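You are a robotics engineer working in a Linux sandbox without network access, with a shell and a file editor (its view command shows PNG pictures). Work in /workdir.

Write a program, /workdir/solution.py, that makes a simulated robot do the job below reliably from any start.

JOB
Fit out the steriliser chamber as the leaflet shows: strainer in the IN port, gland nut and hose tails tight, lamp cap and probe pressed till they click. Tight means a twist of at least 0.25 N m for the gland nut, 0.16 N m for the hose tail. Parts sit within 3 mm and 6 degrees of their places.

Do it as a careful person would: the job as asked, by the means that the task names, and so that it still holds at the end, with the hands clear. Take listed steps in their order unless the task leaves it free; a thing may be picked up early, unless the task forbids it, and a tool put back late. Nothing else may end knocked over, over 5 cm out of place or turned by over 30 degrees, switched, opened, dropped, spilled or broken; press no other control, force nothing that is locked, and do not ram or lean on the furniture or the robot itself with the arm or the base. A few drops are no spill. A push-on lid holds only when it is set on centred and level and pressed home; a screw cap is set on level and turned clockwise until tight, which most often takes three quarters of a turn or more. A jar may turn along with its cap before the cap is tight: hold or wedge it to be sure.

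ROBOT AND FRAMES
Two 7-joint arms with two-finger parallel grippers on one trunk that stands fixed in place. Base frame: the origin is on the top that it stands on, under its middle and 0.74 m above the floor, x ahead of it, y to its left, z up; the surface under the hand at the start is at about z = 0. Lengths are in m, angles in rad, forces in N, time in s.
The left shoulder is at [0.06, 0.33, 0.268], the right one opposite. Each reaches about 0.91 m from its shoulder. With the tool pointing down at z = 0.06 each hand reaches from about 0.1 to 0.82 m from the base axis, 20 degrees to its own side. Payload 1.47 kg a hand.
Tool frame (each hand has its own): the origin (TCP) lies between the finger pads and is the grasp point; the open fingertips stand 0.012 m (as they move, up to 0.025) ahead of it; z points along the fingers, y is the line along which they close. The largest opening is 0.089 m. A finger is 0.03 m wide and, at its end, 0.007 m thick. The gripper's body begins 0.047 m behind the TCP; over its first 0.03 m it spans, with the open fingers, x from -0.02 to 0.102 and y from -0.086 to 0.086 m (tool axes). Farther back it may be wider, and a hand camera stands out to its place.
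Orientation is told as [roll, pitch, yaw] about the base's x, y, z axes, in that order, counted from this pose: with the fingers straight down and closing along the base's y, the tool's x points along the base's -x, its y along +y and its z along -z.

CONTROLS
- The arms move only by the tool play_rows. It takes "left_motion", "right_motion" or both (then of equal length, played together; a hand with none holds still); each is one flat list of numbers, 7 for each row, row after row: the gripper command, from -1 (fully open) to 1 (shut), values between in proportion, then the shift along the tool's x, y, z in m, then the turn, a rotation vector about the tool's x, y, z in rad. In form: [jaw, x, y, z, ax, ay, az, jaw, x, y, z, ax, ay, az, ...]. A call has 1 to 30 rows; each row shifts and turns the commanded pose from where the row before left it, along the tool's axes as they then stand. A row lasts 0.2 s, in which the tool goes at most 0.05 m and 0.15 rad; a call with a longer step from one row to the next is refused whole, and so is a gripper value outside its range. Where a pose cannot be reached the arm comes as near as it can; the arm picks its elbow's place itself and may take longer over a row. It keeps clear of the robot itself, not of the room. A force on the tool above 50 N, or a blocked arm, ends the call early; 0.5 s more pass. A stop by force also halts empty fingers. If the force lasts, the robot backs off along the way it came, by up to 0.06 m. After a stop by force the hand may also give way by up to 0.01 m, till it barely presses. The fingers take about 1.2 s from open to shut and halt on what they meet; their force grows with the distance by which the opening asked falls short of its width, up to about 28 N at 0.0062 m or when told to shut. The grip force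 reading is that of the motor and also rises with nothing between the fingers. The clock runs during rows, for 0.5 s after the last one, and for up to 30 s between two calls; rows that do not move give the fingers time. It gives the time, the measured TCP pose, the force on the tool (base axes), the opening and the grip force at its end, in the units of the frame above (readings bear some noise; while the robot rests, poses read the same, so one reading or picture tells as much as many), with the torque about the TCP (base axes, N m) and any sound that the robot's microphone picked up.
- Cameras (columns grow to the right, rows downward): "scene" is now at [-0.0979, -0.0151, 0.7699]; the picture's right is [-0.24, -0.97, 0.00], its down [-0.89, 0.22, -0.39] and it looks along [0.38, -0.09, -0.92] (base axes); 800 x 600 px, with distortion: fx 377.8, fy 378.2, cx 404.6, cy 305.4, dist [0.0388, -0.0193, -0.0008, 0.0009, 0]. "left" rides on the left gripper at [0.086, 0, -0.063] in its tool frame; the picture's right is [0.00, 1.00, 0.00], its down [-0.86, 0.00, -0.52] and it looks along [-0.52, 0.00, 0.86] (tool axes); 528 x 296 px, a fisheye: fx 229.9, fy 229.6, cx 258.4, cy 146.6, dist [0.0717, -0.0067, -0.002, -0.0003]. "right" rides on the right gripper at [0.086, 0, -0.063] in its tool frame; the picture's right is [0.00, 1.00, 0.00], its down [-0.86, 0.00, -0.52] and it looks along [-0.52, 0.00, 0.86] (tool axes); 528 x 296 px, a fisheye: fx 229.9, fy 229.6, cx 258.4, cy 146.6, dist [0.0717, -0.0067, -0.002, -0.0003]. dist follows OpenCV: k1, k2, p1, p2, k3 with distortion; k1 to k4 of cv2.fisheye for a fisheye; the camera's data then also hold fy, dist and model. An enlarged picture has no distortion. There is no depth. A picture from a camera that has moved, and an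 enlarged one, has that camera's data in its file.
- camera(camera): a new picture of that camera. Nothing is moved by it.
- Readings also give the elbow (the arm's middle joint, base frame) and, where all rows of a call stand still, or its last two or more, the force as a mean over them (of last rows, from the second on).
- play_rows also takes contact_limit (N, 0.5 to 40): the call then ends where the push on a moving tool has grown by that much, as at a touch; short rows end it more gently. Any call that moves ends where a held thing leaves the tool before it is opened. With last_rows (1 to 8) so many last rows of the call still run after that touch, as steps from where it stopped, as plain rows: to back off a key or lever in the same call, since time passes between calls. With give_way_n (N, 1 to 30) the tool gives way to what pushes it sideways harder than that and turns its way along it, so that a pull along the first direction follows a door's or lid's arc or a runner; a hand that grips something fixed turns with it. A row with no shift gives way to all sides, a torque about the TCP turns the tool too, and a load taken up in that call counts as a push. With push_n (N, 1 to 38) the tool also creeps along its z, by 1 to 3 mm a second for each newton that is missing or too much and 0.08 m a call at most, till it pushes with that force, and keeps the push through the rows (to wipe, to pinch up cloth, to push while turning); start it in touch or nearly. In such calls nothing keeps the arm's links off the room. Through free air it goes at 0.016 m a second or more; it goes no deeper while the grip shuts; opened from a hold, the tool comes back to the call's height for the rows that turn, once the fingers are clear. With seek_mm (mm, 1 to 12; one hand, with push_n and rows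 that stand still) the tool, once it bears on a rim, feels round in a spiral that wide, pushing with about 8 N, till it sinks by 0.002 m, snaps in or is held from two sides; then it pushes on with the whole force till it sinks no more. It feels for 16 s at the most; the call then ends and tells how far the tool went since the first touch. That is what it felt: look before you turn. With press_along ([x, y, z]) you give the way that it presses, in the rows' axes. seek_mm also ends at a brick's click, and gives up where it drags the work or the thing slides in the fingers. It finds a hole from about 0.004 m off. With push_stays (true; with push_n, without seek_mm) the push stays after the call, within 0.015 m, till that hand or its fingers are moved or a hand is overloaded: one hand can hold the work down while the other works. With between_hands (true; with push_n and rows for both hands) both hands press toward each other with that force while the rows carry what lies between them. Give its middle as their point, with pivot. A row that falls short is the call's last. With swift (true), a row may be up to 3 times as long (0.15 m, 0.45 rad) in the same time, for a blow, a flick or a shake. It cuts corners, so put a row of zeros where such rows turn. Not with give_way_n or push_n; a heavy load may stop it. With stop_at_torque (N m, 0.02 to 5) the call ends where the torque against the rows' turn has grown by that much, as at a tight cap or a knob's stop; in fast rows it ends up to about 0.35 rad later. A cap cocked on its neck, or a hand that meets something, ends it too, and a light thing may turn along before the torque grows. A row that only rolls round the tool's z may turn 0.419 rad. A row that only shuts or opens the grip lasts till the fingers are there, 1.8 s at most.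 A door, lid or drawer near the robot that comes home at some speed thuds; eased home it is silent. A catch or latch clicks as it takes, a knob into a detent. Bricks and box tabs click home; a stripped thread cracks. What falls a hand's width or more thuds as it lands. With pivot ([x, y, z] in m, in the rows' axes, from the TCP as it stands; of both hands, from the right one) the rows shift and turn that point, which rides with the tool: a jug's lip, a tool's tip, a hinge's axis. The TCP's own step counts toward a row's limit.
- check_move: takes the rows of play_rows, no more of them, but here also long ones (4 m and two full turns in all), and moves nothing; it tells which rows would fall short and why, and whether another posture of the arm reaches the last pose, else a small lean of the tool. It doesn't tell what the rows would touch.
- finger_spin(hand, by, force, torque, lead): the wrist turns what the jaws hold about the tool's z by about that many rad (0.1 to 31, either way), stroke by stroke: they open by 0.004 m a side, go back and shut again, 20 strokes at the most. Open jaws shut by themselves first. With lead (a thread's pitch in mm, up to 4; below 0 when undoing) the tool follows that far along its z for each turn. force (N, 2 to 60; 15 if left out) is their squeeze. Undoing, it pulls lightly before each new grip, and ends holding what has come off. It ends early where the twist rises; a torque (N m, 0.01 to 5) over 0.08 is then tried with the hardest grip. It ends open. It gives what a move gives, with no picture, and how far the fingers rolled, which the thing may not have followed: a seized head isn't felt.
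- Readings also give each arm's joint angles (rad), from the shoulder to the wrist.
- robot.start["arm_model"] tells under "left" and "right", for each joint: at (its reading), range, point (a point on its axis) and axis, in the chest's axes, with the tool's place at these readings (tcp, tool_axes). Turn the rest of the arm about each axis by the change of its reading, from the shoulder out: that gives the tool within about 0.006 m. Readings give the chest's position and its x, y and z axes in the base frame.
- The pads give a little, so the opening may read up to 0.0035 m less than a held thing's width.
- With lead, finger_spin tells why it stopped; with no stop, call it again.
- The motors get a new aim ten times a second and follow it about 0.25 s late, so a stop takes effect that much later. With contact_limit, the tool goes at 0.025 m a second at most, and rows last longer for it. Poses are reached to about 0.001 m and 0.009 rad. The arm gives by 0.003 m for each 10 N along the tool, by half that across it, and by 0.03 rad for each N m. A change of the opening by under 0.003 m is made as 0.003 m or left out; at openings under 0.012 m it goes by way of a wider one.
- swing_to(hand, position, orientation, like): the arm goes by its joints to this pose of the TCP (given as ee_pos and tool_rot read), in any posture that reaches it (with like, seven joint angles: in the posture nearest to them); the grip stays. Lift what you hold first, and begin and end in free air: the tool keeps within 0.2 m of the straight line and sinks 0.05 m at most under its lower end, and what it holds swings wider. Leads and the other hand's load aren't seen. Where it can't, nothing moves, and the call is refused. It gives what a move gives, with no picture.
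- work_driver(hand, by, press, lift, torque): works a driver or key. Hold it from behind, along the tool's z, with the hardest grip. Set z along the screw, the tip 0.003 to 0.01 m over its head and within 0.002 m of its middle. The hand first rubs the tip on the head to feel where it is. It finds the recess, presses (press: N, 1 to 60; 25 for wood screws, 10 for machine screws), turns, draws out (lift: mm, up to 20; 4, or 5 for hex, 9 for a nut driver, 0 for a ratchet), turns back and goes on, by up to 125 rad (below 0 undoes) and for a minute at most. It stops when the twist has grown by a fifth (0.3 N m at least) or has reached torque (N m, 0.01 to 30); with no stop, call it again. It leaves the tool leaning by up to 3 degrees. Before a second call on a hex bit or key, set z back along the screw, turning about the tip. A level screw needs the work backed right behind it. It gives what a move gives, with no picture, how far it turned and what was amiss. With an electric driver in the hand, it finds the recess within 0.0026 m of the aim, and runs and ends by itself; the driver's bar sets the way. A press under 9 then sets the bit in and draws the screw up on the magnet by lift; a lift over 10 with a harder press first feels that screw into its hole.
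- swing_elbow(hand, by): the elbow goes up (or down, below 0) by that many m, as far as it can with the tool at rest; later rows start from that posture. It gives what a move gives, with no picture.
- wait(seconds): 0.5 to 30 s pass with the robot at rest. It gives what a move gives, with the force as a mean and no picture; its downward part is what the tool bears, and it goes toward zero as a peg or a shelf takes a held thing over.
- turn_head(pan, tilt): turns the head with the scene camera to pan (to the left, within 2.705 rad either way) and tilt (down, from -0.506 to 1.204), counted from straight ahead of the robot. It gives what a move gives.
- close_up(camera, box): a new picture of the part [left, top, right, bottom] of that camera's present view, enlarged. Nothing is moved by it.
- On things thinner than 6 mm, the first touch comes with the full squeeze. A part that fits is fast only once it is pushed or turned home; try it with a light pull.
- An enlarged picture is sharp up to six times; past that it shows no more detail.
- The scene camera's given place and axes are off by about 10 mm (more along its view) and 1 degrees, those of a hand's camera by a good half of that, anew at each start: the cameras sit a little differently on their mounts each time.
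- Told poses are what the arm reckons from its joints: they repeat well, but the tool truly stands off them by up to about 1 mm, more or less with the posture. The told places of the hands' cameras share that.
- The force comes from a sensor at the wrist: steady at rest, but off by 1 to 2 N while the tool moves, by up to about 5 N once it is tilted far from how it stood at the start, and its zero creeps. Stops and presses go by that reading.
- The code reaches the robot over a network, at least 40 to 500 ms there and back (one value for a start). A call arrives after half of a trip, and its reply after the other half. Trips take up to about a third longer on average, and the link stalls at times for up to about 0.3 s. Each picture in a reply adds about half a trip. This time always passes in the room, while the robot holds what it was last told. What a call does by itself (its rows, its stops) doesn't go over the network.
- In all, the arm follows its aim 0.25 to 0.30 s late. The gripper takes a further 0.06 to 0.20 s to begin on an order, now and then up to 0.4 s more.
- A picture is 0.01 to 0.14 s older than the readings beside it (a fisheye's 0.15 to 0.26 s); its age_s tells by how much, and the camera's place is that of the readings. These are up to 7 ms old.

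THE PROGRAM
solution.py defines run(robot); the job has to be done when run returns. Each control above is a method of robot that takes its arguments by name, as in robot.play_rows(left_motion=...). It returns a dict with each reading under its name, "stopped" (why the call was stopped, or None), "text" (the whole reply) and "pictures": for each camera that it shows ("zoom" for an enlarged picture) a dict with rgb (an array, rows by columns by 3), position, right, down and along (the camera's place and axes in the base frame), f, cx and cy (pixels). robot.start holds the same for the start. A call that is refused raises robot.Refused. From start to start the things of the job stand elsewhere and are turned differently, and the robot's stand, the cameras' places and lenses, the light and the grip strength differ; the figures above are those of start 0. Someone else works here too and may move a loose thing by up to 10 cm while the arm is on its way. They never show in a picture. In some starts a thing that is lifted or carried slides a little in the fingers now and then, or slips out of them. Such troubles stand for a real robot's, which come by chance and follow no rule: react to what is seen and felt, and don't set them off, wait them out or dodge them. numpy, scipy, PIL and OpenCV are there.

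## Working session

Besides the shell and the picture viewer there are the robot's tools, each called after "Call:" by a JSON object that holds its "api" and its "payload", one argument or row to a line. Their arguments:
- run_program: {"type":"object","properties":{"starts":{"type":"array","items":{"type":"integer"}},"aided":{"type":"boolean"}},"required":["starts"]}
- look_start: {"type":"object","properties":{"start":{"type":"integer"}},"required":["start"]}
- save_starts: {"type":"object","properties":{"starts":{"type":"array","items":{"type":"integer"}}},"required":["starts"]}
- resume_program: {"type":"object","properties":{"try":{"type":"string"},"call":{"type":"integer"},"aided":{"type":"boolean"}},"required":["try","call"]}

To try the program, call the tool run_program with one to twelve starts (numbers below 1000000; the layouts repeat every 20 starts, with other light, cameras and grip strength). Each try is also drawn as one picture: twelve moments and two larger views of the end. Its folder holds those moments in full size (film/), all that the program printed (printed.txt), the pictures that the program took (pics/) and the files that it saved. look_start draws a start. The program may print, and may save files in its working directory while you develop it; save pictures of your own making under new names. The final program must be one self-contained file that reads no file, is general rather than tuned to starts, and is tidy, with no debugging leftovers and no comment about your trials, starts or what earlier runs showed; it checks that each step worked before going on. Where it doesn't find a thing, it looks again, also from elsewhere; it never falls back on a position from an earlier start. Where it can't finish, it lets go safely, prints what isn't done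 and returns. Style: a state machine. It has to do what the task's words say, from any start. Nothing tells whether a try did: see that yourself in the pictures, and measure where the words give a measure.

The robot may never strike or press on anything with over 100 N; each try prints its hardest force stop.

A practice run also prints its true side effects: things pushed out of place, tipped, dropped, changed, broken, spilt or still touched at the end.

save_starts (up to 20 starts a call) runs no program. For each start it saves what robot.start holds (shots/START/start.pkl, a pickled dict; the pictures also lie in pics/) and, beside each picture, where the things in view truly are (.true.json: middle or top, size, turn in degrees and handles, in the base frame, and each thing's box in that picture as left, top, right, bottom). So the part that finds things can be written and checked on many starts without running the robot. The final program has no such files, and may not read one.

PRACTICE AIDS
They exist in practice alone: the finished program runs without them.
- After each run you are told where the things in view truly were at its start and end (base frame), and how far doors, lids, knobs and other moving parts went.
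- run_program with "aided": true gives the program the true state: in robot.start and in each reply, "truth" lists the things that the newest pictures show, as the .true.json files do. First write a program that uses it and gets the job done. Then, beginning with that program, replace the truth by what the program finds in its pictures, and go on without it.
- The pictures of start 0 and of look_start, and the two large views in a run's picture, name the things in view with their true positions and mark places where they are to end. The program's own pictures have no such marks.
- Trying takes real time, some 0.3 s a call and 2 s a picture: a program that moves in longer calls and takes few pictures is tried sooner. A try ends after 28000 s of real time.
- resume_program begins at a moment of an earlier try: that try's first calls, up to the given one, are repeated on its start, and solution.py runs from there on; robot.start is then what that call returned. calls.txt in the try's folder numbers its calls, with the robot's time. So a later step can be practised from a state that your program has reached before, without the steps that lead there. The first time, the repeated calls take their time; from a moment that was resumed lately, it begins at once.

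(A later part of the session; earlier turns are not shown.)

```bash
cd /workdir && cat src/g_world.py src/h_plan.py
```

```text
# ---------------------------------------------------------------- the table and the ways across it

LINK_RADII = (0.07, 0.07, 0.06, 0.05)
# Points of the hand, each with the distance that the robot keeps between it and the axis of the arm's foot.
HAND_POINTS = np.array([[0, 0, 0, 0.112], [0, 0, -0.1, 0.125], [0, 0, -0.2, 0.165], [0.092, 0, -0.08, 0.095],
                        [0, 0.06, -0.05, 0.095], [0, -0.06, -0.05, 0.095]])


@functools.cache
def hand_cloud(millimetres):
    """Points on the fingertips, and on the rest of the hand."""
    opening = millimetres / 1000
    tips = np.vstack([solid.skin(0.005) for solid in finger_solids(opening)])
    rest = np.vstack([solid.skin(0.014) for solid in hand_solids(opening) + CAMERA_SOLIDS])
    return tips[tips[:, 2] > -0.01], rest


def load_cloud(kind, hold):
    return apply(hold, np.vstack([solid.skin(0.008) for solid in kind.solids]))


def nearest(points, solids):
    """For each set of points, the least distance to any of the solids, told up to 0.03 m."""
    middles = points.mean(1)
    reach = length(points - middles[:, None]).max(1) + 0.03
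    gaps = np.full(len(points), 0.03)
    for solid in solids:
        near = solid.distance(middles) < reach
        if near.any():
            gaps[near] = np.minimum(gaps[near], solid.distance(points[near]).min(1))
    return gaps


class World:
    """Where things are, as far as they have been seen."""

    def __init__(self, rig):
        self.rig = rig
        self.chamber = None
        self.block = None
        self.scenery = []
        self.parts = [Part(step.kind) for step in STEPS]
        self.stand = MAST + [s for arm in rig.arms for s in placed(ARM_FOOT, pose(arm.chain.shoulder * [1, 1, 0]))]

    def things(self, without=None):
        """All that stands on the table, but for one part."""
        solids = self.stand + self.scenery
        for shape, frame in [(CHAMBER, self.chamber), (BLOCK, self.block),
                             *((part.kind.solids, part.frame) for part in self.parts if part is not without)]:
            if frame is not None:
                solids += placed(shape, frame)
        return solids

    @staticmethod
    def arm_solids(arm, joints):
        tools, points, _ = arm.chain.forward(joints)
        corners = points[0, [1, 2, 3, 4, 6]]
        links = [rod(a - unit(b - a) * 0.04, b + unit(b - a) * 0.04, radius)
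                 for a, b, radius in zip(corners[:-1], corners[1:], LINK_RADII)]
        return links + placed([box((-60, 112), (-90, 90), (-160, 25))], tools[0])

    def leeway(self, arm, corners, tools):
        """How much farther the arm stays from the other's shoulder and from its own foot than the robot demands."""
        corners = np.concatenate([corners[:, 2:], tools[:, None, :3, 3]], 1)
        points = np.linspace(corners[:, :-1], corners[:, 1:], 6, axis=1).reshape(len(tools), -1, 1, 3)
        shoulder = self.rig.other(arm).chain.shoulder
        across = length(points - np.linspace(shoulder, shoulder * [0.3, 0.8, 1] + UP * 0.18, 4)).min((1, 2)) - 0.205
        hand = apply(tools, HAND_POINTS[:, :3])
        demanded = HAND_POINTS[:, 3] - 0.014 * np.clip((0.053 - hand[..., 2]) / 0.025, 0, 1)
        foot = (length(hand[..., :2] - arm.chain.shoulder[:2]) - demanded).min(1)
        return np.minimum(np.minimum(across, foot), 0.03)

    def clearance(self, arm, tools, joints, opening, solids, load=None):
        """The room left round the fingertips, round the rest of the hand and round the links."""
        tips, rest = hand_cloud(round(1000 * opening))
        tips, rest = apply(tools, tips if load is None else np.vstack([tips, load])), apply(tools, rest)
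        corners = arm.chain.forward(joints)[1][:, [1, 2, 3, 4, 6]]
        others = [s for s in solids if length(s.frame[:2, 3] - arm.chain.shoulder[:2]) > 0.09]
        links = self.leeway(arm, corners, tools)
        for i, radius in enumerate(LINK_RADII):
            points = np.linspace(corners[:, i], corners[:, i + 1], 8, axis=1)
            gaps = [solid.distance(points).min(1) for solid in others] + [points[..., 2].min(1)]
            links = np.minimum(links, np.min(gaps, 0) - radius)
        return (np.where(tips[..., 2].min(1) > 0.0003, nearest(tips, solids), -1),
                np.minimum(nearest(rest, solids), rest[..., 2].min(1)), links)

    def route(self, arm, begin, end, opening, solids, load=None, barred=()):
        """The quickest chain of (pose, posture) from begin to end that keeps well clear of the solids, or None."""

        def room(postures):
            tools = arm.chain.forward(postures)[0]
            return np.min(self.clearance(arm, tools, postures, opening, solids, load), 0)

        def free(first, last):
            postures = np.linspace(first, last, int(np.abs(last - first).max() / 0.05) + 3)
            gaps = room(postures)
            places = arm.chain.forward(postures)[0][:, :3, 3]
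            from_ends = length(places[:, None] - places[[0, -1]])
            return (gaps >= np.minimum((gaps[[0, -1]] - 0.002 + 0.15 * from_ends).min(1), 0.018)).all()

        stops = [begin, end, *self.waypoints(arm, begin, end)]
        postures = np.array([posture for _, posture in stops])
        times = np.abs(postures[:, None] - postures).max(2) + 1.2
        times[2:][room(postures[2:]) < 0.015] = np.inf
        for leg in barred:
            times[np.ix_(*[np.abs(postures - posture).max(1) < 0.2 for posture in leg])] = np.inf
        tested = set()
        while True:
            total, before = dijkstra(times, indices=0, return_predecessors=True)
            if np.isinf(total[1]):
                return None
            path = [1]
            while path[0]:
                path.insert(0, before[path[0]])
            for leg in zip(path[:-1], path[1:]):
                if leg not in tested and not free(*postures[list(leg)]):
                    times[leg] = np.inf
                    break
                tested.add(leg)
            else:
                return [stops[i] for i in path[1:]]

    @staticmethod
    def waypoints(arm, begin, end):
        """Poses above both ends of a journey, and postures with the hand drawn in."""
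        stops = []
        for frame, posture in (begin, end):
            frames = shifted(frame, np.outer([0.04, 0.1, 0.18, 0.28], UP))
            solutions, margins = arm.chain.solve(frames, posture)
            stops += [stop for *stop, margin in zip(frames, solutions, margins) if margin > 0.02]
        for share in (0, 0.5, 1):
            between = begin[1] + share * (end[1] - begin[1])
            for lean, elbow, wrist in ((-0.45, 2.3, 1.3), (-0.1, 1.7, 1.54)):
                posture = vec(between[0], lean, 0, elbow, 0, wrist, between[6])
                stops.append((arm.chain.forward(posture)[0][0], posture))
        return stops

    def travel(self, arm, goal, joints):
        """Takes the arm to the goal by a free route, and by another where the robot refuses that."""
        other, barred = self.rig.other(arm), []
        solids = self.things(arm.part) + self.arm_solids(other, other.joints)
        load = arm.part and load_cloud(arm.part.kind, arm.hold)
        while len(barred) < 3:
            stops = self.route(arm, (arm.aim, arm.joints), (goal, joints), max(arm.opening, arm.width), solids, load, barred)
            if not stops:
                break
            try:
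                for frame, posture in stops:
                    self.go(arm, frame, posture)
                return
            except Unreachable:
                barred.append((arm.joints, posture))
        raise Unreachable(f"no free way for the {arm.hand} arm")

    def go(self, arm, frame, posture):
        if np.abs(posture - arm.joints).max() < 0.7 and length((frame - arm.aim)[:2, 3]) < 0.015 and arm.can_glide(frame):
            arm.move(frame)
            return
        for leg in self.legs(arm, arm.joints, posture)[:-1]:
            arm.swing(arm.chain.forward(leg)[0][0], leg)
        arm.swing(frame, posture)

    def legs(self, arm, first, last):
        """Cuts a swing that would bow far from the straight line, so that it runs as foreseen."""
        places = arm.chain.forward(np.linspace(first, last, 21))[0][:, :3, 3]
        bow = length(places - np.linspace(places[0], places[-1], 21)).max()
        if bow < 0.15 and places[:, 2].min() > places[[0, -1], 2].min() - 0.035:
            return [last]
        return self.legs(arm, first, (first + last) / 2) + self.legs(arm, (first + last) / 2, last)

    @staticmethod
    def parking(arm):
        """Out to the arm's own side, with its camera on the table round its foot."""
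        bearing = arm.chain.side * 1.05
        frame = pose(arm.chain.shoulder + [0.36 * math.cos(bearing), 0.36 * math.sin(bearing), 0.05],
                     tool_rotation(bearing + np.pi))
        return frame, arm.chain.solve(frame)[0][0]

    def park(self, arm):
        frame, joints = self.parking(arm)
        if not same_pose(arm.aim, frame, 0.01, 0.1):
            self.travel(arm, frame, joints)


# ---------------------------------------------------------------- choosing grips

SPINS = np.arange(24) * np.pi / 12
LEANING_TILTS = (0, -0.2, -0.35, -0.5, -0.62, 0.2, 0.35, 0.5)
TURNING_TILTS = (-1.02, 1.02, 0.56, -0.56, 0.72, -0.72, 1.12)
ACROSS_TILTS = tuple(side * (LEVEL + lean) for lean in (0, -0.25, 0.25, -0.5, 0.5) for side in (1, -1))


def grasp_frame(kind, frame, tilt, past_axis):
    """The tool's pose in the frame of a part that rests like the given one, leaning from its axis by the tilt.

    On a lying part, the deeper corner of the pads reaches so far past its axis."""
    rotation, tip = tool_rotation(0, tilt), fingertip(kind.width)
    if past_axis:
        point = vec(0, 0, tip - (past_axis - 0.0152 * abs(math.cos(tilt))) / abs(math.sin(tilt)))
        along = np.linspace(-0.03, 0.03, 121)
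        on_pad = point + along[:, None] * rotation[2]
        touching = (np.abs(on_pad[:, 0]) < 0.014) & (on_pad[:, 2] < tip)
        height = np.mean(kind.zone) - along[touching].mean()
    else:
        point = vec(-(0.012 if kind is SEAL else 0.008) * np.clip(tilt / 0.3, -1, 1), 0, tip)
        height = kind.tip if frame[2, 2] > 0 else kind.height - kind.zone[1] + 0.004
    if abs(tilt) < 1.3:
        corners = (np.array([[-0.0152, 0, tip], [0.0152, 0, tip]]) - point) @ rotation[2]
        height = max(height, 0.002 - corners.min())
    grasp = pose(UP * height - rotation @ point, rotation)
    return pose(UP * kind.height, FINGERS_DOWN) @ grasp if frame[2, 2] < -0.7 else grasp


def grips_on(frames, grasp):
    """The tool's poses for a grasp on a part at each of the frames, turned about the part's axis."""
    if abs(frames[0, 2, 2]) > 0.7:
        spins = SPINS
    else:
        spins = vec(0, -0.25, 0.25) + (0 if grasp[0, 2] < 0 else np.pi)
    return (frames[:, None] @ pose(np.zeros(3), about_z(spins)) @ grasp).reshape(-1, 4, 4)


@dataclass
class Reach:
    """A pose to work at, and the pose and posture above it that it is reached from."""
    cost: float
    tool: np.ndarray
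    above: np.ndarray
    joints: np.ndarray


@dataclass
class Target:
    """Poses that a part may be put at, from how far above, and whether they lie in the chamber."""
    frames: np.ndarray
    rise: float
    fits: bool = False


@dataclass
class Plan:
    cost: float
    arm: Arm
    grasp: np.ndarray
    opening: float
    take: Reach
    put: Reach
    target: Target


class Planner:
    def __init__(self, world):
        self.world = world
        self.shunned = []       # (arm, pose, extra cost) where something went wrong

    def obstacles(self, arm, without):
        other = self.world.rig.other(arm)
        return self.world.things(without) + self.world.arm_solids(other, self.world.parking(other)[1])

    def best(self, arm, tools, opening, rise=None, without=None, after=None):
        """The cheapest of the poses, or None; it is reached from so far above, or else along the fingers."""
        solids = self.obstacles(arm, without)
        ways = UP * 0.015 - 0.06 * tools[:, :3, 2] if rise is None else np.tile(UP * rise, (len(tools), 1))
        low, margin = arm.chain.solve(tools)
        high, high_margin = arm.chain.solve(shifted(tools, ways), low)
        margin = np.minimum(margin, high_margin)
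        costs = np.where(margin > 0.03, 3 * np.maximum(0.4 - margin, 0), np.inf) + length(tools[:, :3, 3] - arm.chain.shoulder)
        costs += 0.12 * np.abs(high - (arm.joints if after is None else after)).max(1)
        for who, frame, extra in self.shunned:
            if who is arm:
                near = length(tools[:, :3, 3] - frame[:3, 3]) < 0.03
                costs[near & (length(rotvec_of(tools[:, :3, :3] @ frame[:3, :3].T)) < 0.4)] += extra
        for share in (0, 0.4, 1):
            good = np.isfinite(costs)
            if not good.any():
                return None
            tips, rest, links = self.world.clearance(arm, shifted(tools, ways * share)[good],
                                                     (low + share * (high - low))[good], opening, solids)
            crowded = 100 * np.maximum(0.008 - tips, 0) + 60 * np.maximum(0.02 - rest, 0) + 20 * np.maximum(0.03 - links, 0)
            costs[good] += np.where((tips > 0.0008) & (rest > 0.004) & (links > 0), crowded / (1 + 3 * share), np.inf)
        i = costs.argmin()
        return Reach(costs[i], tools[i], shifted(tools[i], ways[i]), high[i]) if np.isfinite(costs[i]) else None

    @staticmethod
    def lift_for(part):
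        """A part that stands in a hole has to come straight up."""
        return 0.075 if part.upright and part.frame[2, 3] > 0.003 else None

    def takes(self, part, frames, tilts):
        """Ways to take the part where it stands or lies: (extra cost, arm, grasp, opening, reach)."""
        kind = part.kind
        deep = None if abs(frames[0, 2, 2]) > 0.7 else min(kind.radius - 0.002, 0.013)
        choices = [(deep, 0.02, 0), (deep, 0.008, 0.6)] + ([(0.0055, 0.02, 1), (0.0055, 0.008, 1.6)] if deep else [])
        for arm in self.world.rig.arms:
            for rank, tilt in enumerate(tilts):
                for past_axis, play, worry in choices:
                    grasp = grasp_frame(kind, frames[0], tilt, past_axis)
                    take = self.best(arm, grips_on(frames, grasp), kind.width + play, self.lift_for(part), part)
                    if take:
                        yield worry + 0.1 * rank, arm, grasp, kind.width + play, take
                        break

    def put(self, arm, part, grasp, target, after=None):
        return self.best(arm, grips_on(target.frames, grasp), part.kind.width + 0.008, target.rise, part, after)

    def transfer(self, part, target, tilts):
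        """The best way to take the part and put it at the target, or None."""
        plans = []
        for worry, arm, grasp, opening, take in self.takes(part, part.frame[None], tilts):
            put = self.put(arm, part, grasp, target, take.joints)
            if put:
                plans.append(Plan(worry + take.cost + put.cost, arm, grasp, opening, take, put, target))
        for plan in sorted(plans, key=lambda plan: plan.cost):
            arm, over_part = plan.arm, (plan.take.above, plan.take.joints)
            solids, load = self.obstacles(arm, part), load_cloud(part.kind, inverse(plan.grasp))
            if (self.world.route(arm, self.world.parking(arm), over_part, plan.opening, solids)
                    and self.world.route(arm, over_part, (plan.put.above, plan.put.joints), part.kind.width, solids, load)):
                return plan
        return None

    def free_spots(self, part, count):
        """Open places on the table, those near the part first."""
        spots = grid(np.arange(0.14, 0.5, 0.02), np.arange(-0.56, 0.44, 0.02), [0.0])
        spots = spots[np.min([length(spots[:, :2] - arm.chain.shoulder[:2]) for arm in self.world.rig.arms], 0) > 0.25]
        room = np.min([solid.distance(spots + UP * z) for solid in self.world.things(part) for z in (0.01, 0.08)], 0)
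        room -= max(part.kind.height / 2 - 0.025, 0)
        costs = length(spots - part.middle) + 6 * np.maximum(0.12 - room, 0) + np.where(room < 0.05, np.inf, 0)
        chosen = []
        while len(chosen) < count and np.isfinite(costs.min()):
            chosen.append(spots[costs.argmin()])
            costs[length(spots - chosen[-1]) < 0.07] = np.inf
        return chosen

    def fitting(self, part, step):
        """Straight into the chamber; a leaning hand may have to let a long part slide the last of its way."""
        if part.inverted or (part.kind.stands and not part.upright):
            return None
        tilts = TURNING_TILTS if not part.upright else (0,) if part.kind.stands else LEANING_TILTS
        for short in (0, 0.012) if step.entry - step.deep > 0.05 else (0,):
            seat = self.world.chamber @ pose([*step.place, step.deep + short])
            plan = self.transfer(part, Target(seat[None], step.entry - seat[2, 3] + 0.014, True), tilts)
            if plan:
                return plan
        return None

    def standing_up(self, part):
        """Upright onto an open place."""
        spots = self.free_spots(part, 3) if part.kind.stands and not part.inverted else []
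        return spots and self.transfer(part, Target(pose(spots), 0.05), LEANING_TILTS if part.upright else TURNING_TILTS)

    def laying_out(self, part):
        """Lying onto an open place, turned so that a leaning hand can take it."""
        goals = []
        for spot in [] if part.upright else self.free_spots(part, 3):
            frames = np.array([part.kind.resting(spot, LEVEL, bearing) for bearing in SPINS[::2]])
            goals += [part.kind.settled(take.tool @ inverse(grasp))
                      for worry, _, grasp, _, take in self.takes(part, frames, TURNING_TILTS[:2]) if worry + take.cost < 1.6]
        return goals and self.transfer(part, Target(np.array(goals), 0.05), TURNING_TILTS if part.inverted else ACROSS_TILTS)

    def plan(self, part, step=None):
        """Into the chamber if that is easily done and a step is given, else first to a better place."""
        best, limit = None, np.inf
        ways = [lambda: step and self.fitting(part, step), lambda: self.standing_up(part), lambda: self.laying_out(part)]
        for way in ways:
            plan = way()
            if plan and plan.cost < limit:
                best, limit = plan, plan.cost - 1.2
            if best and (best.cost < 3 or part.moves > 1):
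                break
        return best

    def hemmed_in(self, part):
        """Whether the parts that go in before this one would leave no easy way to take it."""
        first = [step.kind for step in STEPS].index(part.kind)
        built = [solid for step in STEPS[:first] for solid in placed(step.kind.solids, seat_of(step, self.world.chamber))]
        scenery, self.world.scenery = self.world.scenery, self.world.scenery + built
        try:
            tilts = LEANING_TILTS if part.upright else TURNING_TILTS + ACROSS_TILTS
            return not any(worry + take.cost < 3 for worry, _, _, _, take in self.takes(part, part.frame[None], tilts))
        finally:
            self.world.scenery = scenery
```

```bash
cd /workdir && cat src/i_eyes.py src/j_hands.py dev/harness.py dev/x2.py
```

```text
# ---------------------------------------------------------------- measuring with the hands' cameras

class Missing(Setback):
    """The part is not where it was thought to be."""


def axis_points(kind, frame):
    return apply(frame, np.outer([0, kind.height], UP))


class Eyes:
    def __init__(self, world):
        self.world = world

    def face_chamber(self, arm, yaws, tilts, distance, opening):
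        """Takes the arm to where its camera looks at the chamber from one of the given sides."""
        target = self.world.chamber[:3, 3] + UP * 0.05
        rotations = np.array([tool_rotation(yaw, tilt) for yaw in yaws for tilt in tilts])
        cameras = rotations @ CAMERA_MOUNT[:3, :3]
        tools = pose(target - distance * cameras[:, :, 2], cameras) @ inverse(CAMERA_MOUNT)
        reach = Planner(self.world).best(arm, tools, opening, 0.0)
        if not reach:
            raise Setback(f"the {arm.hand} hand cannot look at the chamber")
        arm.grip(opening)
        self.world.travel(arm, reach.tool, reach.joints)
        return target

    def calibrate(self, arm):
        """Finds how the camera sits, from the fingers and the chamber seen from two sides."""
        spread = vec(0.02, 0.02, 0.2, 0.005, 0.005, 0.008, 0.01, 0.01, 0.01)
        prior = np.r_[self.world.chamber[:2, 3], math.atan2(*self.world.chamber[1::-1, 0]), np.zeros(6)]
        values, sightings, side = prior.copy(), [], arm.chain.side
        arm.correction = np.eye(4)

        def see(view, solids, relative):
            view.frame = view.told @ nudge(values[3:])
            sightings.append((view, solids, relative))

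        for yaws, tilts, distance, opening in ((vec(0, -0.25 * side), (0.4,), 0.28, 0.03),
                                               (side * vec(1.3, 1.6), (0, -0.2), 0.24, 0.01)):
            target = self.face_chamber(arm, yaws, tilts, distance, opening)
            view, fingers = arm.look(target, 0.13), finger_solids(arm.width)
            close = arm.look(apply(arm.aim, UP[None] * 0.012), 0.04)
            close.blockers = close.blockers[len(fingers):]
            first = not sightings
            if first:
                shifts = spread_over(0.014, 0.014, 0.022, step=0.002) @ close.frame[:3, :3].T
                found, _ = sweep(close, fingers, [close.tool], shifts, 0.002, 0.002)
                values[3:6] = (close.tool - found)[:3, 3] @ close.frame[:3, :3]
            see(close, fingers, lambda v: inverse(CAMERA_MOUNT @ nudge(v[3:])))
            values, _ = refine(sightings, values, spread, [0.002, 0.001], prior=prior)
            see(view, CHAMBER, lambda v, told=view.told: inverse(told @ nudge(v[3:])) @ standing(v))
            if first:
                turned = [standing(prior + vec(0, 0, yaw, *np.zeros(6))) for yaw in np.arange(-0.15, 0.16, 0.03)]
                found, _ = sweep(view, CHAMBER, turned, spread_over(0.036, 0.036, 0, step=0.004), 0.004, 0.005)
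                values[:3] = *found[:2, 3], math.atan2(*found[1::-1, 0])
            values, share = refine(sightings, values, spread, [0.005, 0.003, 0.002, 0.001, 0.0008], prior=prior)
        arm.correction, arm.chamber = nudge(values[3:]), standing(values)
        self.world.chamber = arm.chamber
        return share

    def locate(self, arm, part, reach=0.016):
        """Looks closely at a part near where it is thought to rest, and notes its pose."""
        kind, frame = part.kind, part.frame
        view = arm.look(axis_points(kind, frame), kind.radius + reach + 0.005).behind(self.world.things(part))
        if part.upright:
            frames = [frame]

            def at(values):
                return pose(values[:3])
        else:
            bearing = math.atan2(frame[1, 2], frame[0, 2])
            frames = [lying(kind, [*part.middle[:2], bearing + change]) for change in np.arange(-0.45, 0.46, 0.09)]

            def at(values):
                return shifted(lying(kind, values[[0, 1, 3]]), UP * values[2])
        found, score = sweep(view, kind.solids, frames, spread_over(reach, reach, 0, step=0.0015), 0.0015, 0.0015)
        values = np.r_[found[:3, 3], 0] if part.upright else np.r_[axis_points(kind, found).mean(0)[:2], 0,
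                                                                  math.atan2(found[1, 2], found[0, 2])]
        values, share = refine([(view, kind.solids, lambda v: inverse(view.frame) @ at(v))], values,
                               vec(0.005, 0.005, 0.0005, 0.1), [0.002, 0.001, 0.0007], 0.001)
        part.frame = shifted(at(values), UP * (frame[2, 3] - at(values)[2, 3]))
        return score, share

    def fitted(self, chamber):
        """The chamber's solids with the parts in it, in its own frame."""
        return CHAMBER + [solid for step, part in zip(STEPS, self.world.parts) if part.fitted
                          for solid in placed(part.kind.solids, seat_of(step, np.eye(4)))]

    def measure(self, arm, step):
        """With a part held over its place: how it lies in the hand, and where the place is."""
        kind, chamber = arm.part.kind, arm.chamber
        place = apply(chamber, vec(*step.place[:2], step.entry)[None])
        view = arm.look(np.vstack([axis_points(kind, arm.aim @ arm.hold), place - UP * 0.02]), kind.radius + 0.012)
        built = self.fitted(chamber)
        pads = pose(UP * (fingertip(kind.width) - 0.006))
        on_part = view.behind(placed(built, chamber))
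        on_chamber = view.behind(placed(kind.solids, view.tool @ arm.hold))

        def hold(values):
            return pads @ nudge(values) @ inverse(pads) @ arm.hold

        def mouth(values):
            return shifted(chamber, values[:3])
        to_camera = inverse(view.frame)
        shift, chamber_share = refine([(on_chamber, built, lambda v: to_camera @ mouth(v))], np.zeros(3),
                                      vec(0.002, 0.002, 0.0007), [0.003, 0.0015, 0.0008], 0.001)
        slip, share = refine([(on_part, kind.solids, lambda v: to_camera @ view.tool @ hold(v))], np.zeros(6),
                             vec(0.002, 0.0006, 0.0007, 0.005, 0.02, 0.005), [0.003, 0.0015, 0.0008], 0.001)
        arm.hold = hold(slip)
        return place[0] + shift


# ---------------------------------------------------------------- what the hands do

def feel_to(arm, goal, limit=4.0):
    """Goes slowly to the goal; returns why it was stopped on the way, or None."""
    return arm.glide(goal, step=0.004, contact_limit=limit)


def rise(arm, height):
    arm.move(shifted(arm.aim, UP * height))


class Hands:
    def __init__(self, world, eyes):
        self.world, self.eyes = world, eyes

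    def take(self, part, plan):
        arm, kind, expected = plan.arm, part.kind, part.frame
        arm.grip(plan.opening)
        self.world.travel(arm, plan.take.above, plan.take.joints)
        self.eyes.locate(arm, part)
        tool = part.frame @ inverse(expected) @ plan.take.tool
        if not same_pose(tool, plan.take.tool, 0.008, 0.15):
            raise Setback(f"the {kind.name} lies elsewhere than was thought")
        arm.move(shifted(tool, UP * 0.05))
        if feel_to(arm, tool):
            rise(arm, 0.05)
            raise Setback(f"the fingers met something on the way to the {kind.name}")
        if kind is SEAL:
            arm.grip(kind.width + 0.005)
        arm.grip(kind.width - kind.squeeze)
        if abs(arm.width - kind.width) > 0.003:
            arm.grip(plan.opening)
            rise(arm, 0.05)
            raise Setback(f"the fingers did not close on the {kind.name}")
        arm.part, arm.hold = part, inverse(plan.grasp)
        rise(arm, 0.06)

    @staticmethod
    def let_go(arm):
        arm.part.frame = arm.tool @ arm.hold
        arm.grip(arm.part.kind.width + 0.008)
        arm.part = None

    def set_down(self, plan):
        arm, part = plan.arm, plan.arm.part
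        self.world.travel(arm, plan.put.above, plan.put.joints)
        arm.move(shifted(plan.put.tool, UP * 0.015))
        feel_to(arm, shifted(plan.put.tool, UP * -0.002), 2.5)
        self.let_go(arm)
        part.frame = resting(part.kind, part.frame)
        part.moves += 1
        rise(arm, 0.05)

    @staticmethod
    def upright_at(arm, foot):
        """The aim that stands the held part upright with its foot at the point."""
        held = arm.aim @ arm.hold
        return pose(foot, frame_along(held[:3, 2]).T @ held[:3, :3]) @ inverse(arm.hold)

    def insert(self, step, plan):
        arm = plan.arm
        self.world.travel(arm, plan.put.above, plan.put.joints)
        for attempt in range(3):
            for _ in range(2):
                mouth = self.eyes.measure(arm, step)
                goal = self.upright_at(arm, mouth + UP * 0.004)
                near = length((goal - arm.aim)[:2, 3]) < 0.001
                arm.move(goal)
                if near:
                    break
            feel_to(arm, shifted(goal, UP * (step.deep - step.entry - 0.004)))
            arm.rig.settle()
            short = (arm.tool @ arm.hold)[2, 3] - (mouth[2] + step.deep - step.entry)
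            if short < step.slack:
                return
            arm.move(shifted(goal, UP * 0.004))
        raise Setback(f"the {step.kind.name} does not go in")

    def window(self, arm, aim, opening):
        """How far the tool can roll back and forth from the aim without touching anything."""
        rolls = np.arange(-31, 32) * 0.1
        joints = arm.joints + np.outer(rolls, np.eye(7)[6])
        other = self.world.rig.other(arm)
        solids = self.world.things(arm.part) + self.world.arm_solids(other, other.joints)
        tips, rest, _ = self.world.clearance(arm, aim @ pose(np.zeros(3), about_z(rolls)), joints, opening, solids)
        free = (tips > 0.001) & (rest > 0.004) & (joints[:, 6] > arm.chain.low[6] + 0.15) & (joints[:, 6] < arm.chain.high[6] - 0.15)
        free[31] = True
        runs = ndimage.label(free)[0]
        return rolls[runs == runs[31]][[0, -1]]


# ================================================================ DEV HARNESS
import os, sys, time, pickle, builtins, traceback, json as _json
np.set_printoptions(precision=4, suppress=True, linewidth=200)
exec(open('/workdir/dev/truthw.py').read(), globals())
_log = open('log.txt', 'w'); _pics = open('pics.pkl', 'wb')
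D = dict(n=0, pic=0, truth=[], tag='', t0=time.time())
def log(*a): builtins.print(*a, file=_log, flush=True)
def mm(v): return np.round(np.asarray(v) * 1e3, 1)
_call = Rig.call
def call(self, control, **k):
    try: r = _call(self, control, **k)
    except Exception as e:
        D['n'] += 1; log('  #', D['n'], control, 'REFUSED', e); raise
    D['n'] += 1
    if r.get('truth') and control in ('camera', 'close_up'): D['truth'] = r['truth']
    h = k.get('hand') or ('left' if 'left_motion' in k else 'right' if 'right_motion' in k else None)
    extra = [l for l in r['text'].split('\n') if not l.startswith(('left_', 'right_', 'chest', 'head', 'time'))]
    extra = ' | '.join(extra).replace("; the commanded pose now lies on the row's line, as far along as the tool got", '').replace('the force on the tool changed by as much as was asked', 'TOUCH')
    opts = {a: b for a, b in k.items() if not a.endswith('motion') and a not in ('hand', 'position', 'orientation', 'like')}
    if h and control != 'check_move':
        rows = np.reshape(k.get(h + '_motion', []), (-1, 7))
        log('  #', D['n'], r.get('time'), control[:5], h[0], (len(rows), mm(rows[:, 1:4].sum(0)).tolist(), rows[:, 4:].sum(0).round(2).tolist()) if len(rows) else '', opts or '',
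            'p', mm(r[h + '_ee_pos']).tolist(), r[h + '_tool_rot'], 'F', r[h + '_contact_force'], 'T', r[h + '_wrist_torque'], 'w', r[h + '_grip_width'], r[h + '_finger_force'], extra)
    elif control not in ('wait', 'close_up', 'camera'): log('  #', D['n'], control, opts or '', extra[:200])
    if control in ('camera', 'close_up'):
        p = dict(next(iter(r['pictures'].values()))); p['jpg'] = cv2.imencode('.png', p.pop('rgb'))[1]
        arm = {a.hand: a for a in self.arms}.get(k['camera'])
        w = D.get('world')
        p.update(cam=k['camera'], tag=D['tag'] + ':' + '>'.join(f.name for f in traceback.extract_stack()[-6:-2] if f.name not in('look','picture','wrapped')), truth=r.get('truth'), n=D['n'],
                 state={a: b for a, b in self.readings.items() if a not in ('pictures', 'text', 'truth', 'arm_model')},
                 correction=arm and arm.correction, chamber=arm and arm.chamber, hold=arm and arm.part and arm.hold, held=arm and arm.part and arm.part.kind.name,
                 parts=w and [(q.kind.name, q.frame, q.fitted) for q in w.parts], block=w and w.block)
        pickle.dump(p, _pics); _pics.flush(); log('  # pic', D['pic'], 'call', D['n'], p['tag']); D['pic'] += 1
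    return r
Rig.call = call
def traced(cls, name, after=None):
    f = getattr(cls, name)
    def wrapped(*a, **k):
        t = time.process_time(); out = f(*a, **k)
        if after: after(out, *a, **k)
        return out
    setattr(cls, name, wrapped)
def true_of(part):
    c = [t for t in D['truth'] if t['name'] == part.kind.name]
    return min(c, key=lambda t: length(vec(*t['centre']) - part.middle)) if c else None
def _loc(out, eyes, arm, part, *a, **k):
    t = true_of(part)
    log('LOCATE', part.kind.name, np.round(out, 2), mm(part.middle), 'err', t and (mm(part.middle - t['centre']), t['yaw'], t['tilt']), 'bearing', round(math.degrees(math.atan2(part.frame[1, 2], part.frame[0, 2])), 1))
    if t and D.get('cheat') and length((part.middle - t['centre'])[:2]) > 0.0035:
        log('  CHEAT'); part.frame = truth_frame(t)
traced(Eyes, 'locate', _loc)
traced(Eyes, 'calibrate', lambda out, eyes, arm: log('CAL', arm.hand, round(out, 2), mm(arm.correction[:3, 3]), rotvec_of(arm.correction[:3, :3]), mm(arm.chamber[:3, 3]), round(math.atan2(*arm.chamber[1::-1, 0]), 4)))
def _meas(out, eyes, arm, step):
    f = arm.tool @ arm.hold; t = true_of(Part(arm.part.kind, f))
    log('MEASURE', step.name, 'mouth-nominal', mm(out - apply(arm.chamber, vec(*step.place[:2], step.entry)[None])[0]), 'foot-mouth', mm(f[:3, 3] - out), 'axis', f[:3, 2].round(3),
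        'hold', mm(arm.hold[:3, 3]), 'est-true', t and (mm(Part(arm.part.kind, f).middle - t['centre']), t['tilt']))
traced(Eyes, 'measure', _meas)
traced(Planner, 'plan', lambda p, planner, part, step=None: log('PLAN', part.kind.name, p.arm.hand, 'tilt', round(math.atan2(p.grasp[2, 0], -p.grasp[2, 2]), 2), 'cost', round(p.cost, 1), 'fits', p.fits, 'take', mm(p.take.tool[:3, 3]), 'put', mm(p.put.tool[:3, 3])))
def which_layout(robot):
    now = {t['name']: vec(*t['centre']) for t in robot.start['truth']}
    def miss(st):
        T = {t['name']: vec(*t['centre']) for t in layout(st)}
        return sum(length(T[n] - now[n]) for n in ('leaflet', 'lamp block') if n in T and n in now)
    return min(range(20), key=miss)
def aided_survey(world, robot):
    st = which_layout(robot); log('layout', st); fill(world, layout(st))
    world.chamber = pose([*pickle.load(open('/workdir/dev/CH.pkl', 'rb'))[st], 0])
def checkpoint(world, name):
    rig = world.rig
    pickle.dump(dict(n=D['n'], start={k: v for k, v in rig.robot.start.items()} if 'start' not in D else D['start'], chamber=world.chamber, block=world.block,
                     scenery=[(type(s).__name__, vars(s)) for s in world.scenery], parts=[(p.frame, p.fitted, p.moves) for p in world.parts],
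                     arms=[dict(correction=a.correction, chamber=a.chamber, aim=a.aim, opening=a.opening, hold=a.hold, part=a.part and world.parts.index(a.part)) for a in rig.arms]),
                open(f'cp_{D["n"]}.pkl', 'wb'))
    log('CHECKPOINT', name, D['n'])
def restore(robot, path):
    c = pickle.load(open(path, 'rb')); now = robot.start; D['start'] = c['start']; D['n'] = c['n']
    class R:
        start = c['start']; Refused = robot.Refused
        def __getattr__(s, k): return getattr(robot, k)
    rig = Rig(R()); rig.readings.update({k: v for k, v in now.items() if k != 'pictures'}); w = World(rig); w.chamber, w.block = c['chamber'], c['block']
    w.scenery = [globals()[n](**v) for n, v in c['scenery']]
    for p, v in zip(w.parts, c['parts']): p.frame, p.fitted, p.moves = v
    for a, v in zip(rig.arms, c['arms']):
        vars(a).update(v); a.part = None if v['part'] is None else w.parts[v['part']]
    D['world'] = w; rig.settled = False
    return w
def tell_truth(world, names=None):
    world.rig.picture('scene')
    log('TRUE', [(t['name'], t['centre'], t['yaw'], t['tilt'], t['foot_top_z']) for t in D['truth'] if (t['name'] in KINDS and length(vec(*t['centre'])[:2] - world.chamber[:2, 3]) < 0.1 and t['centre'][2] > 0.03)])
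def bring(world, hands, planner, i):
    step, part = STEPS[i], world.parts[i]; D['tag'] = part.kind.name.split()[-1]
    for k in range(7):
        try:
            plan = planner.plan(part, step); world.park(world.rig.other(plan.arm))
            hands.take(part, plan); arm = plan.arm
            arm.look(axis_points(part.kind, arm.aim @ arm.hold), part.kind.radius + 0.01)
            t = true_of(Part(part.kind, arm.aim @ arm.hold))
            if not t or t['centre'][2] < 0.045: arm.part = None; raise Setback('empty')
            if plan.fits:
                world.travel(arm, shifted(plan.put.above, UP * 0.0), plan.put.joints); return plan
            hands.set_down(plan)
        except Setback as e:
            log('SETBACK', e)
            for arm in world.rig.arms:
                if arm.part: arm.part = None; arm.grip(0.06)
                if arm.aim[2, 3] < 0.07: rise(arm, 0.05)
            for cam in ('left', 'right', 'scene'):
                world.rig.picture(cam); t = true_of(part)
                if t and length(vec(*t['centre']) - part.middle) < 0.15: part.frame = truth_frame(t); break
def look_at(world, arm, step):
    arm.look(apply(arm.chamber, vec(*step.place[:2], step.home + step.kind.height * 0.6)[None]), 0.04)
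    t = true_of(Part(step.kind, seat_of(step, arm.chamber))); log('TRUE', t); return t
def roll(arm, by, lead=0.0, angle=0.15, **k):
    return arm.glide(arm.aim @ pose([0, 0, lead * by / 6.283], about_z(by)), angle=angle, **k)
def xscrew(world, hands, arm, step):
    kind = step.kind; part = arm.part; total = 0
    for stroke in range(12):
        low, high = hands.window(arm, shifted(arm.aim, -UP * 0.002), kind.width + 0.008); log('window', low, high)
        high = min(high, 2.0); low = max(low, high - 3.0)
        if stroke or high < 0.5:
            arm.grip(kind.width + 0.008)
            if stroke in (1, 3): look_at(world, arm, step)
            roll(arm, low, angle=0.4); arm.grip(kind.width - kind.squeeze); high -= low
        before = arm.aim; stopped = roll(arm, high, 0.002, stop_at_torque=step.effort * 0.5)
        total += rotvec_of(before[:3, :3].T @ arm.aim[:3, :3])[2] % 6.283; log('turned', round(total, 2))
        if stopped:
            for k in range(10):
                r = arm.rig.call('wait', seconds=0.5); T = arm.reading('wrist_torque')[2]; log('   torque', T, arm.reading('contact_force'), arm.reading('tool_rot'))
                if abs(T) > step.effort * 1.3: return
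                roll(arm, 0.06)
def xpress(arm, depth, limit):
    log('PRESS'); arm.glide(shifted(arm.aim, -UP * depth), step=0.001, contact_limit=limit)
def fit(world, hands, eyes, planner, i):
    plan = bring(world, hands, planner, i); arm = plan.arm; step = STEPS[i]; part = arm.part; kind = part.kind
    if kind in (SEAL, LAMP, CAP, NUT):
        rise(arm, 0.015); eyes.measure(arm, step); rise(arm, -0.015)
    mouth = eyes.measure(arm, step)
    if kind is SEAL:
        t = true_of(world.parts[0]); log('sleeve', t)
    arm.move(hands.upright_at(arm, mouth + UP * 0.004)); mouth = eyes.measure(arm, step)
    foot = lambda: log('FOOT', mm((arm.tool @ arm.hold)[:3, 3] - mouth * [1, 1, 0]))
    goal = hands.upright_at(arm, mouth + UP * 0.003); arm.move(goal)
    deep = 0.1175 if kind is SEAL else step.deep
    feel_to(arm, shifted(goal, UP * (deep - step.entry - 0.003))); foot(); look_at(world, arm, step)
    if kind not in (SEAL,) and (arm.tool @ arm.hold)[2, 3] > step.entry - 0.0015 and step.finish != 'screw':
        log('SEEK'); arm.play([np.zeros(6)] * 2, push_n=8, seek_mm=4, press_along=(-UP @ arm.aim[:3, :3]).tolist()); arm.aim = arm.tool; foot(); look_at(world, arm, step)
    if step.finish == 'drop' and kind is not SEAL and (arm.tool @ arm.hold)[2, 3] > deep + 0.003:
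        feel_to(arm, shifted(arm.aim, UP * (deep - (arm.tool @ arm.hold)[2, 3])), 7); foot()
    checkpoint(world, 'in ' + step.name)
    if step.finish == 'screw':
        feel_to(arm, shifted(arm.aim, -UP * 0.004), 5); foot()
        xscrew(world, hands, arm, step); foot()
    if step.finish == 'press':
        xpress(arm, 0.02, 10); foot(); look_at(world, arm, step)
    hands.let_go(arm); part.fitted = True; part.frame = seat_of(step, world.chamber)
    rise(arm, 0.03); t = look_at(world, arm, step)
    if step.finish == 'press' or (kind is SEAL and t['centre'][2] > 0.111):
        top = t['foot_top_z'][1]; rise(arm, 0.02); arm.grip(0.0)
        yaw = math.atan2(-arm.aim[1, 0], -arm.aim[0, 0])
        arm.move(pose([*mouth[:2], top + fingertip(0) + 0.006], tool_rotation(yaw)))
        xpress(arm, 0.02, 3 if kind is SEAL else 38); log('tips', mm(arm.tool[2, 3] - fingertip(0))); rise(arm, 0.03); look_at(world, arm, step)
    checkpoint(world, 'done ' + step.name)
def run(robot):
    rig = Rig(robot); world = World(rig); D['world'] = world; D['cheat'] = True
    aided_survey(world, robot); eyes = Eyes(world); hands = Hands(world, eyes); planner = Planner(world)
    SEAL.squeeze = 0.0025
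    for arm in rig.arms: world.park(arm)
    for arm in rig.arms:
        eyes.calibrate(arm); world.park(arm)
    checkpoint(world, 'calibrated')
    for i in range(9):
        try: fit(world, hands, eyes, planner, i)
        except Exception as e:
            log('FAILED', traceback.format_exc()[-400:])
            for arm in rig.arms:
                arm.part = None; arm.grip(0.065); arm.glide(shifted(arm.aim, UP * 0.05))
```

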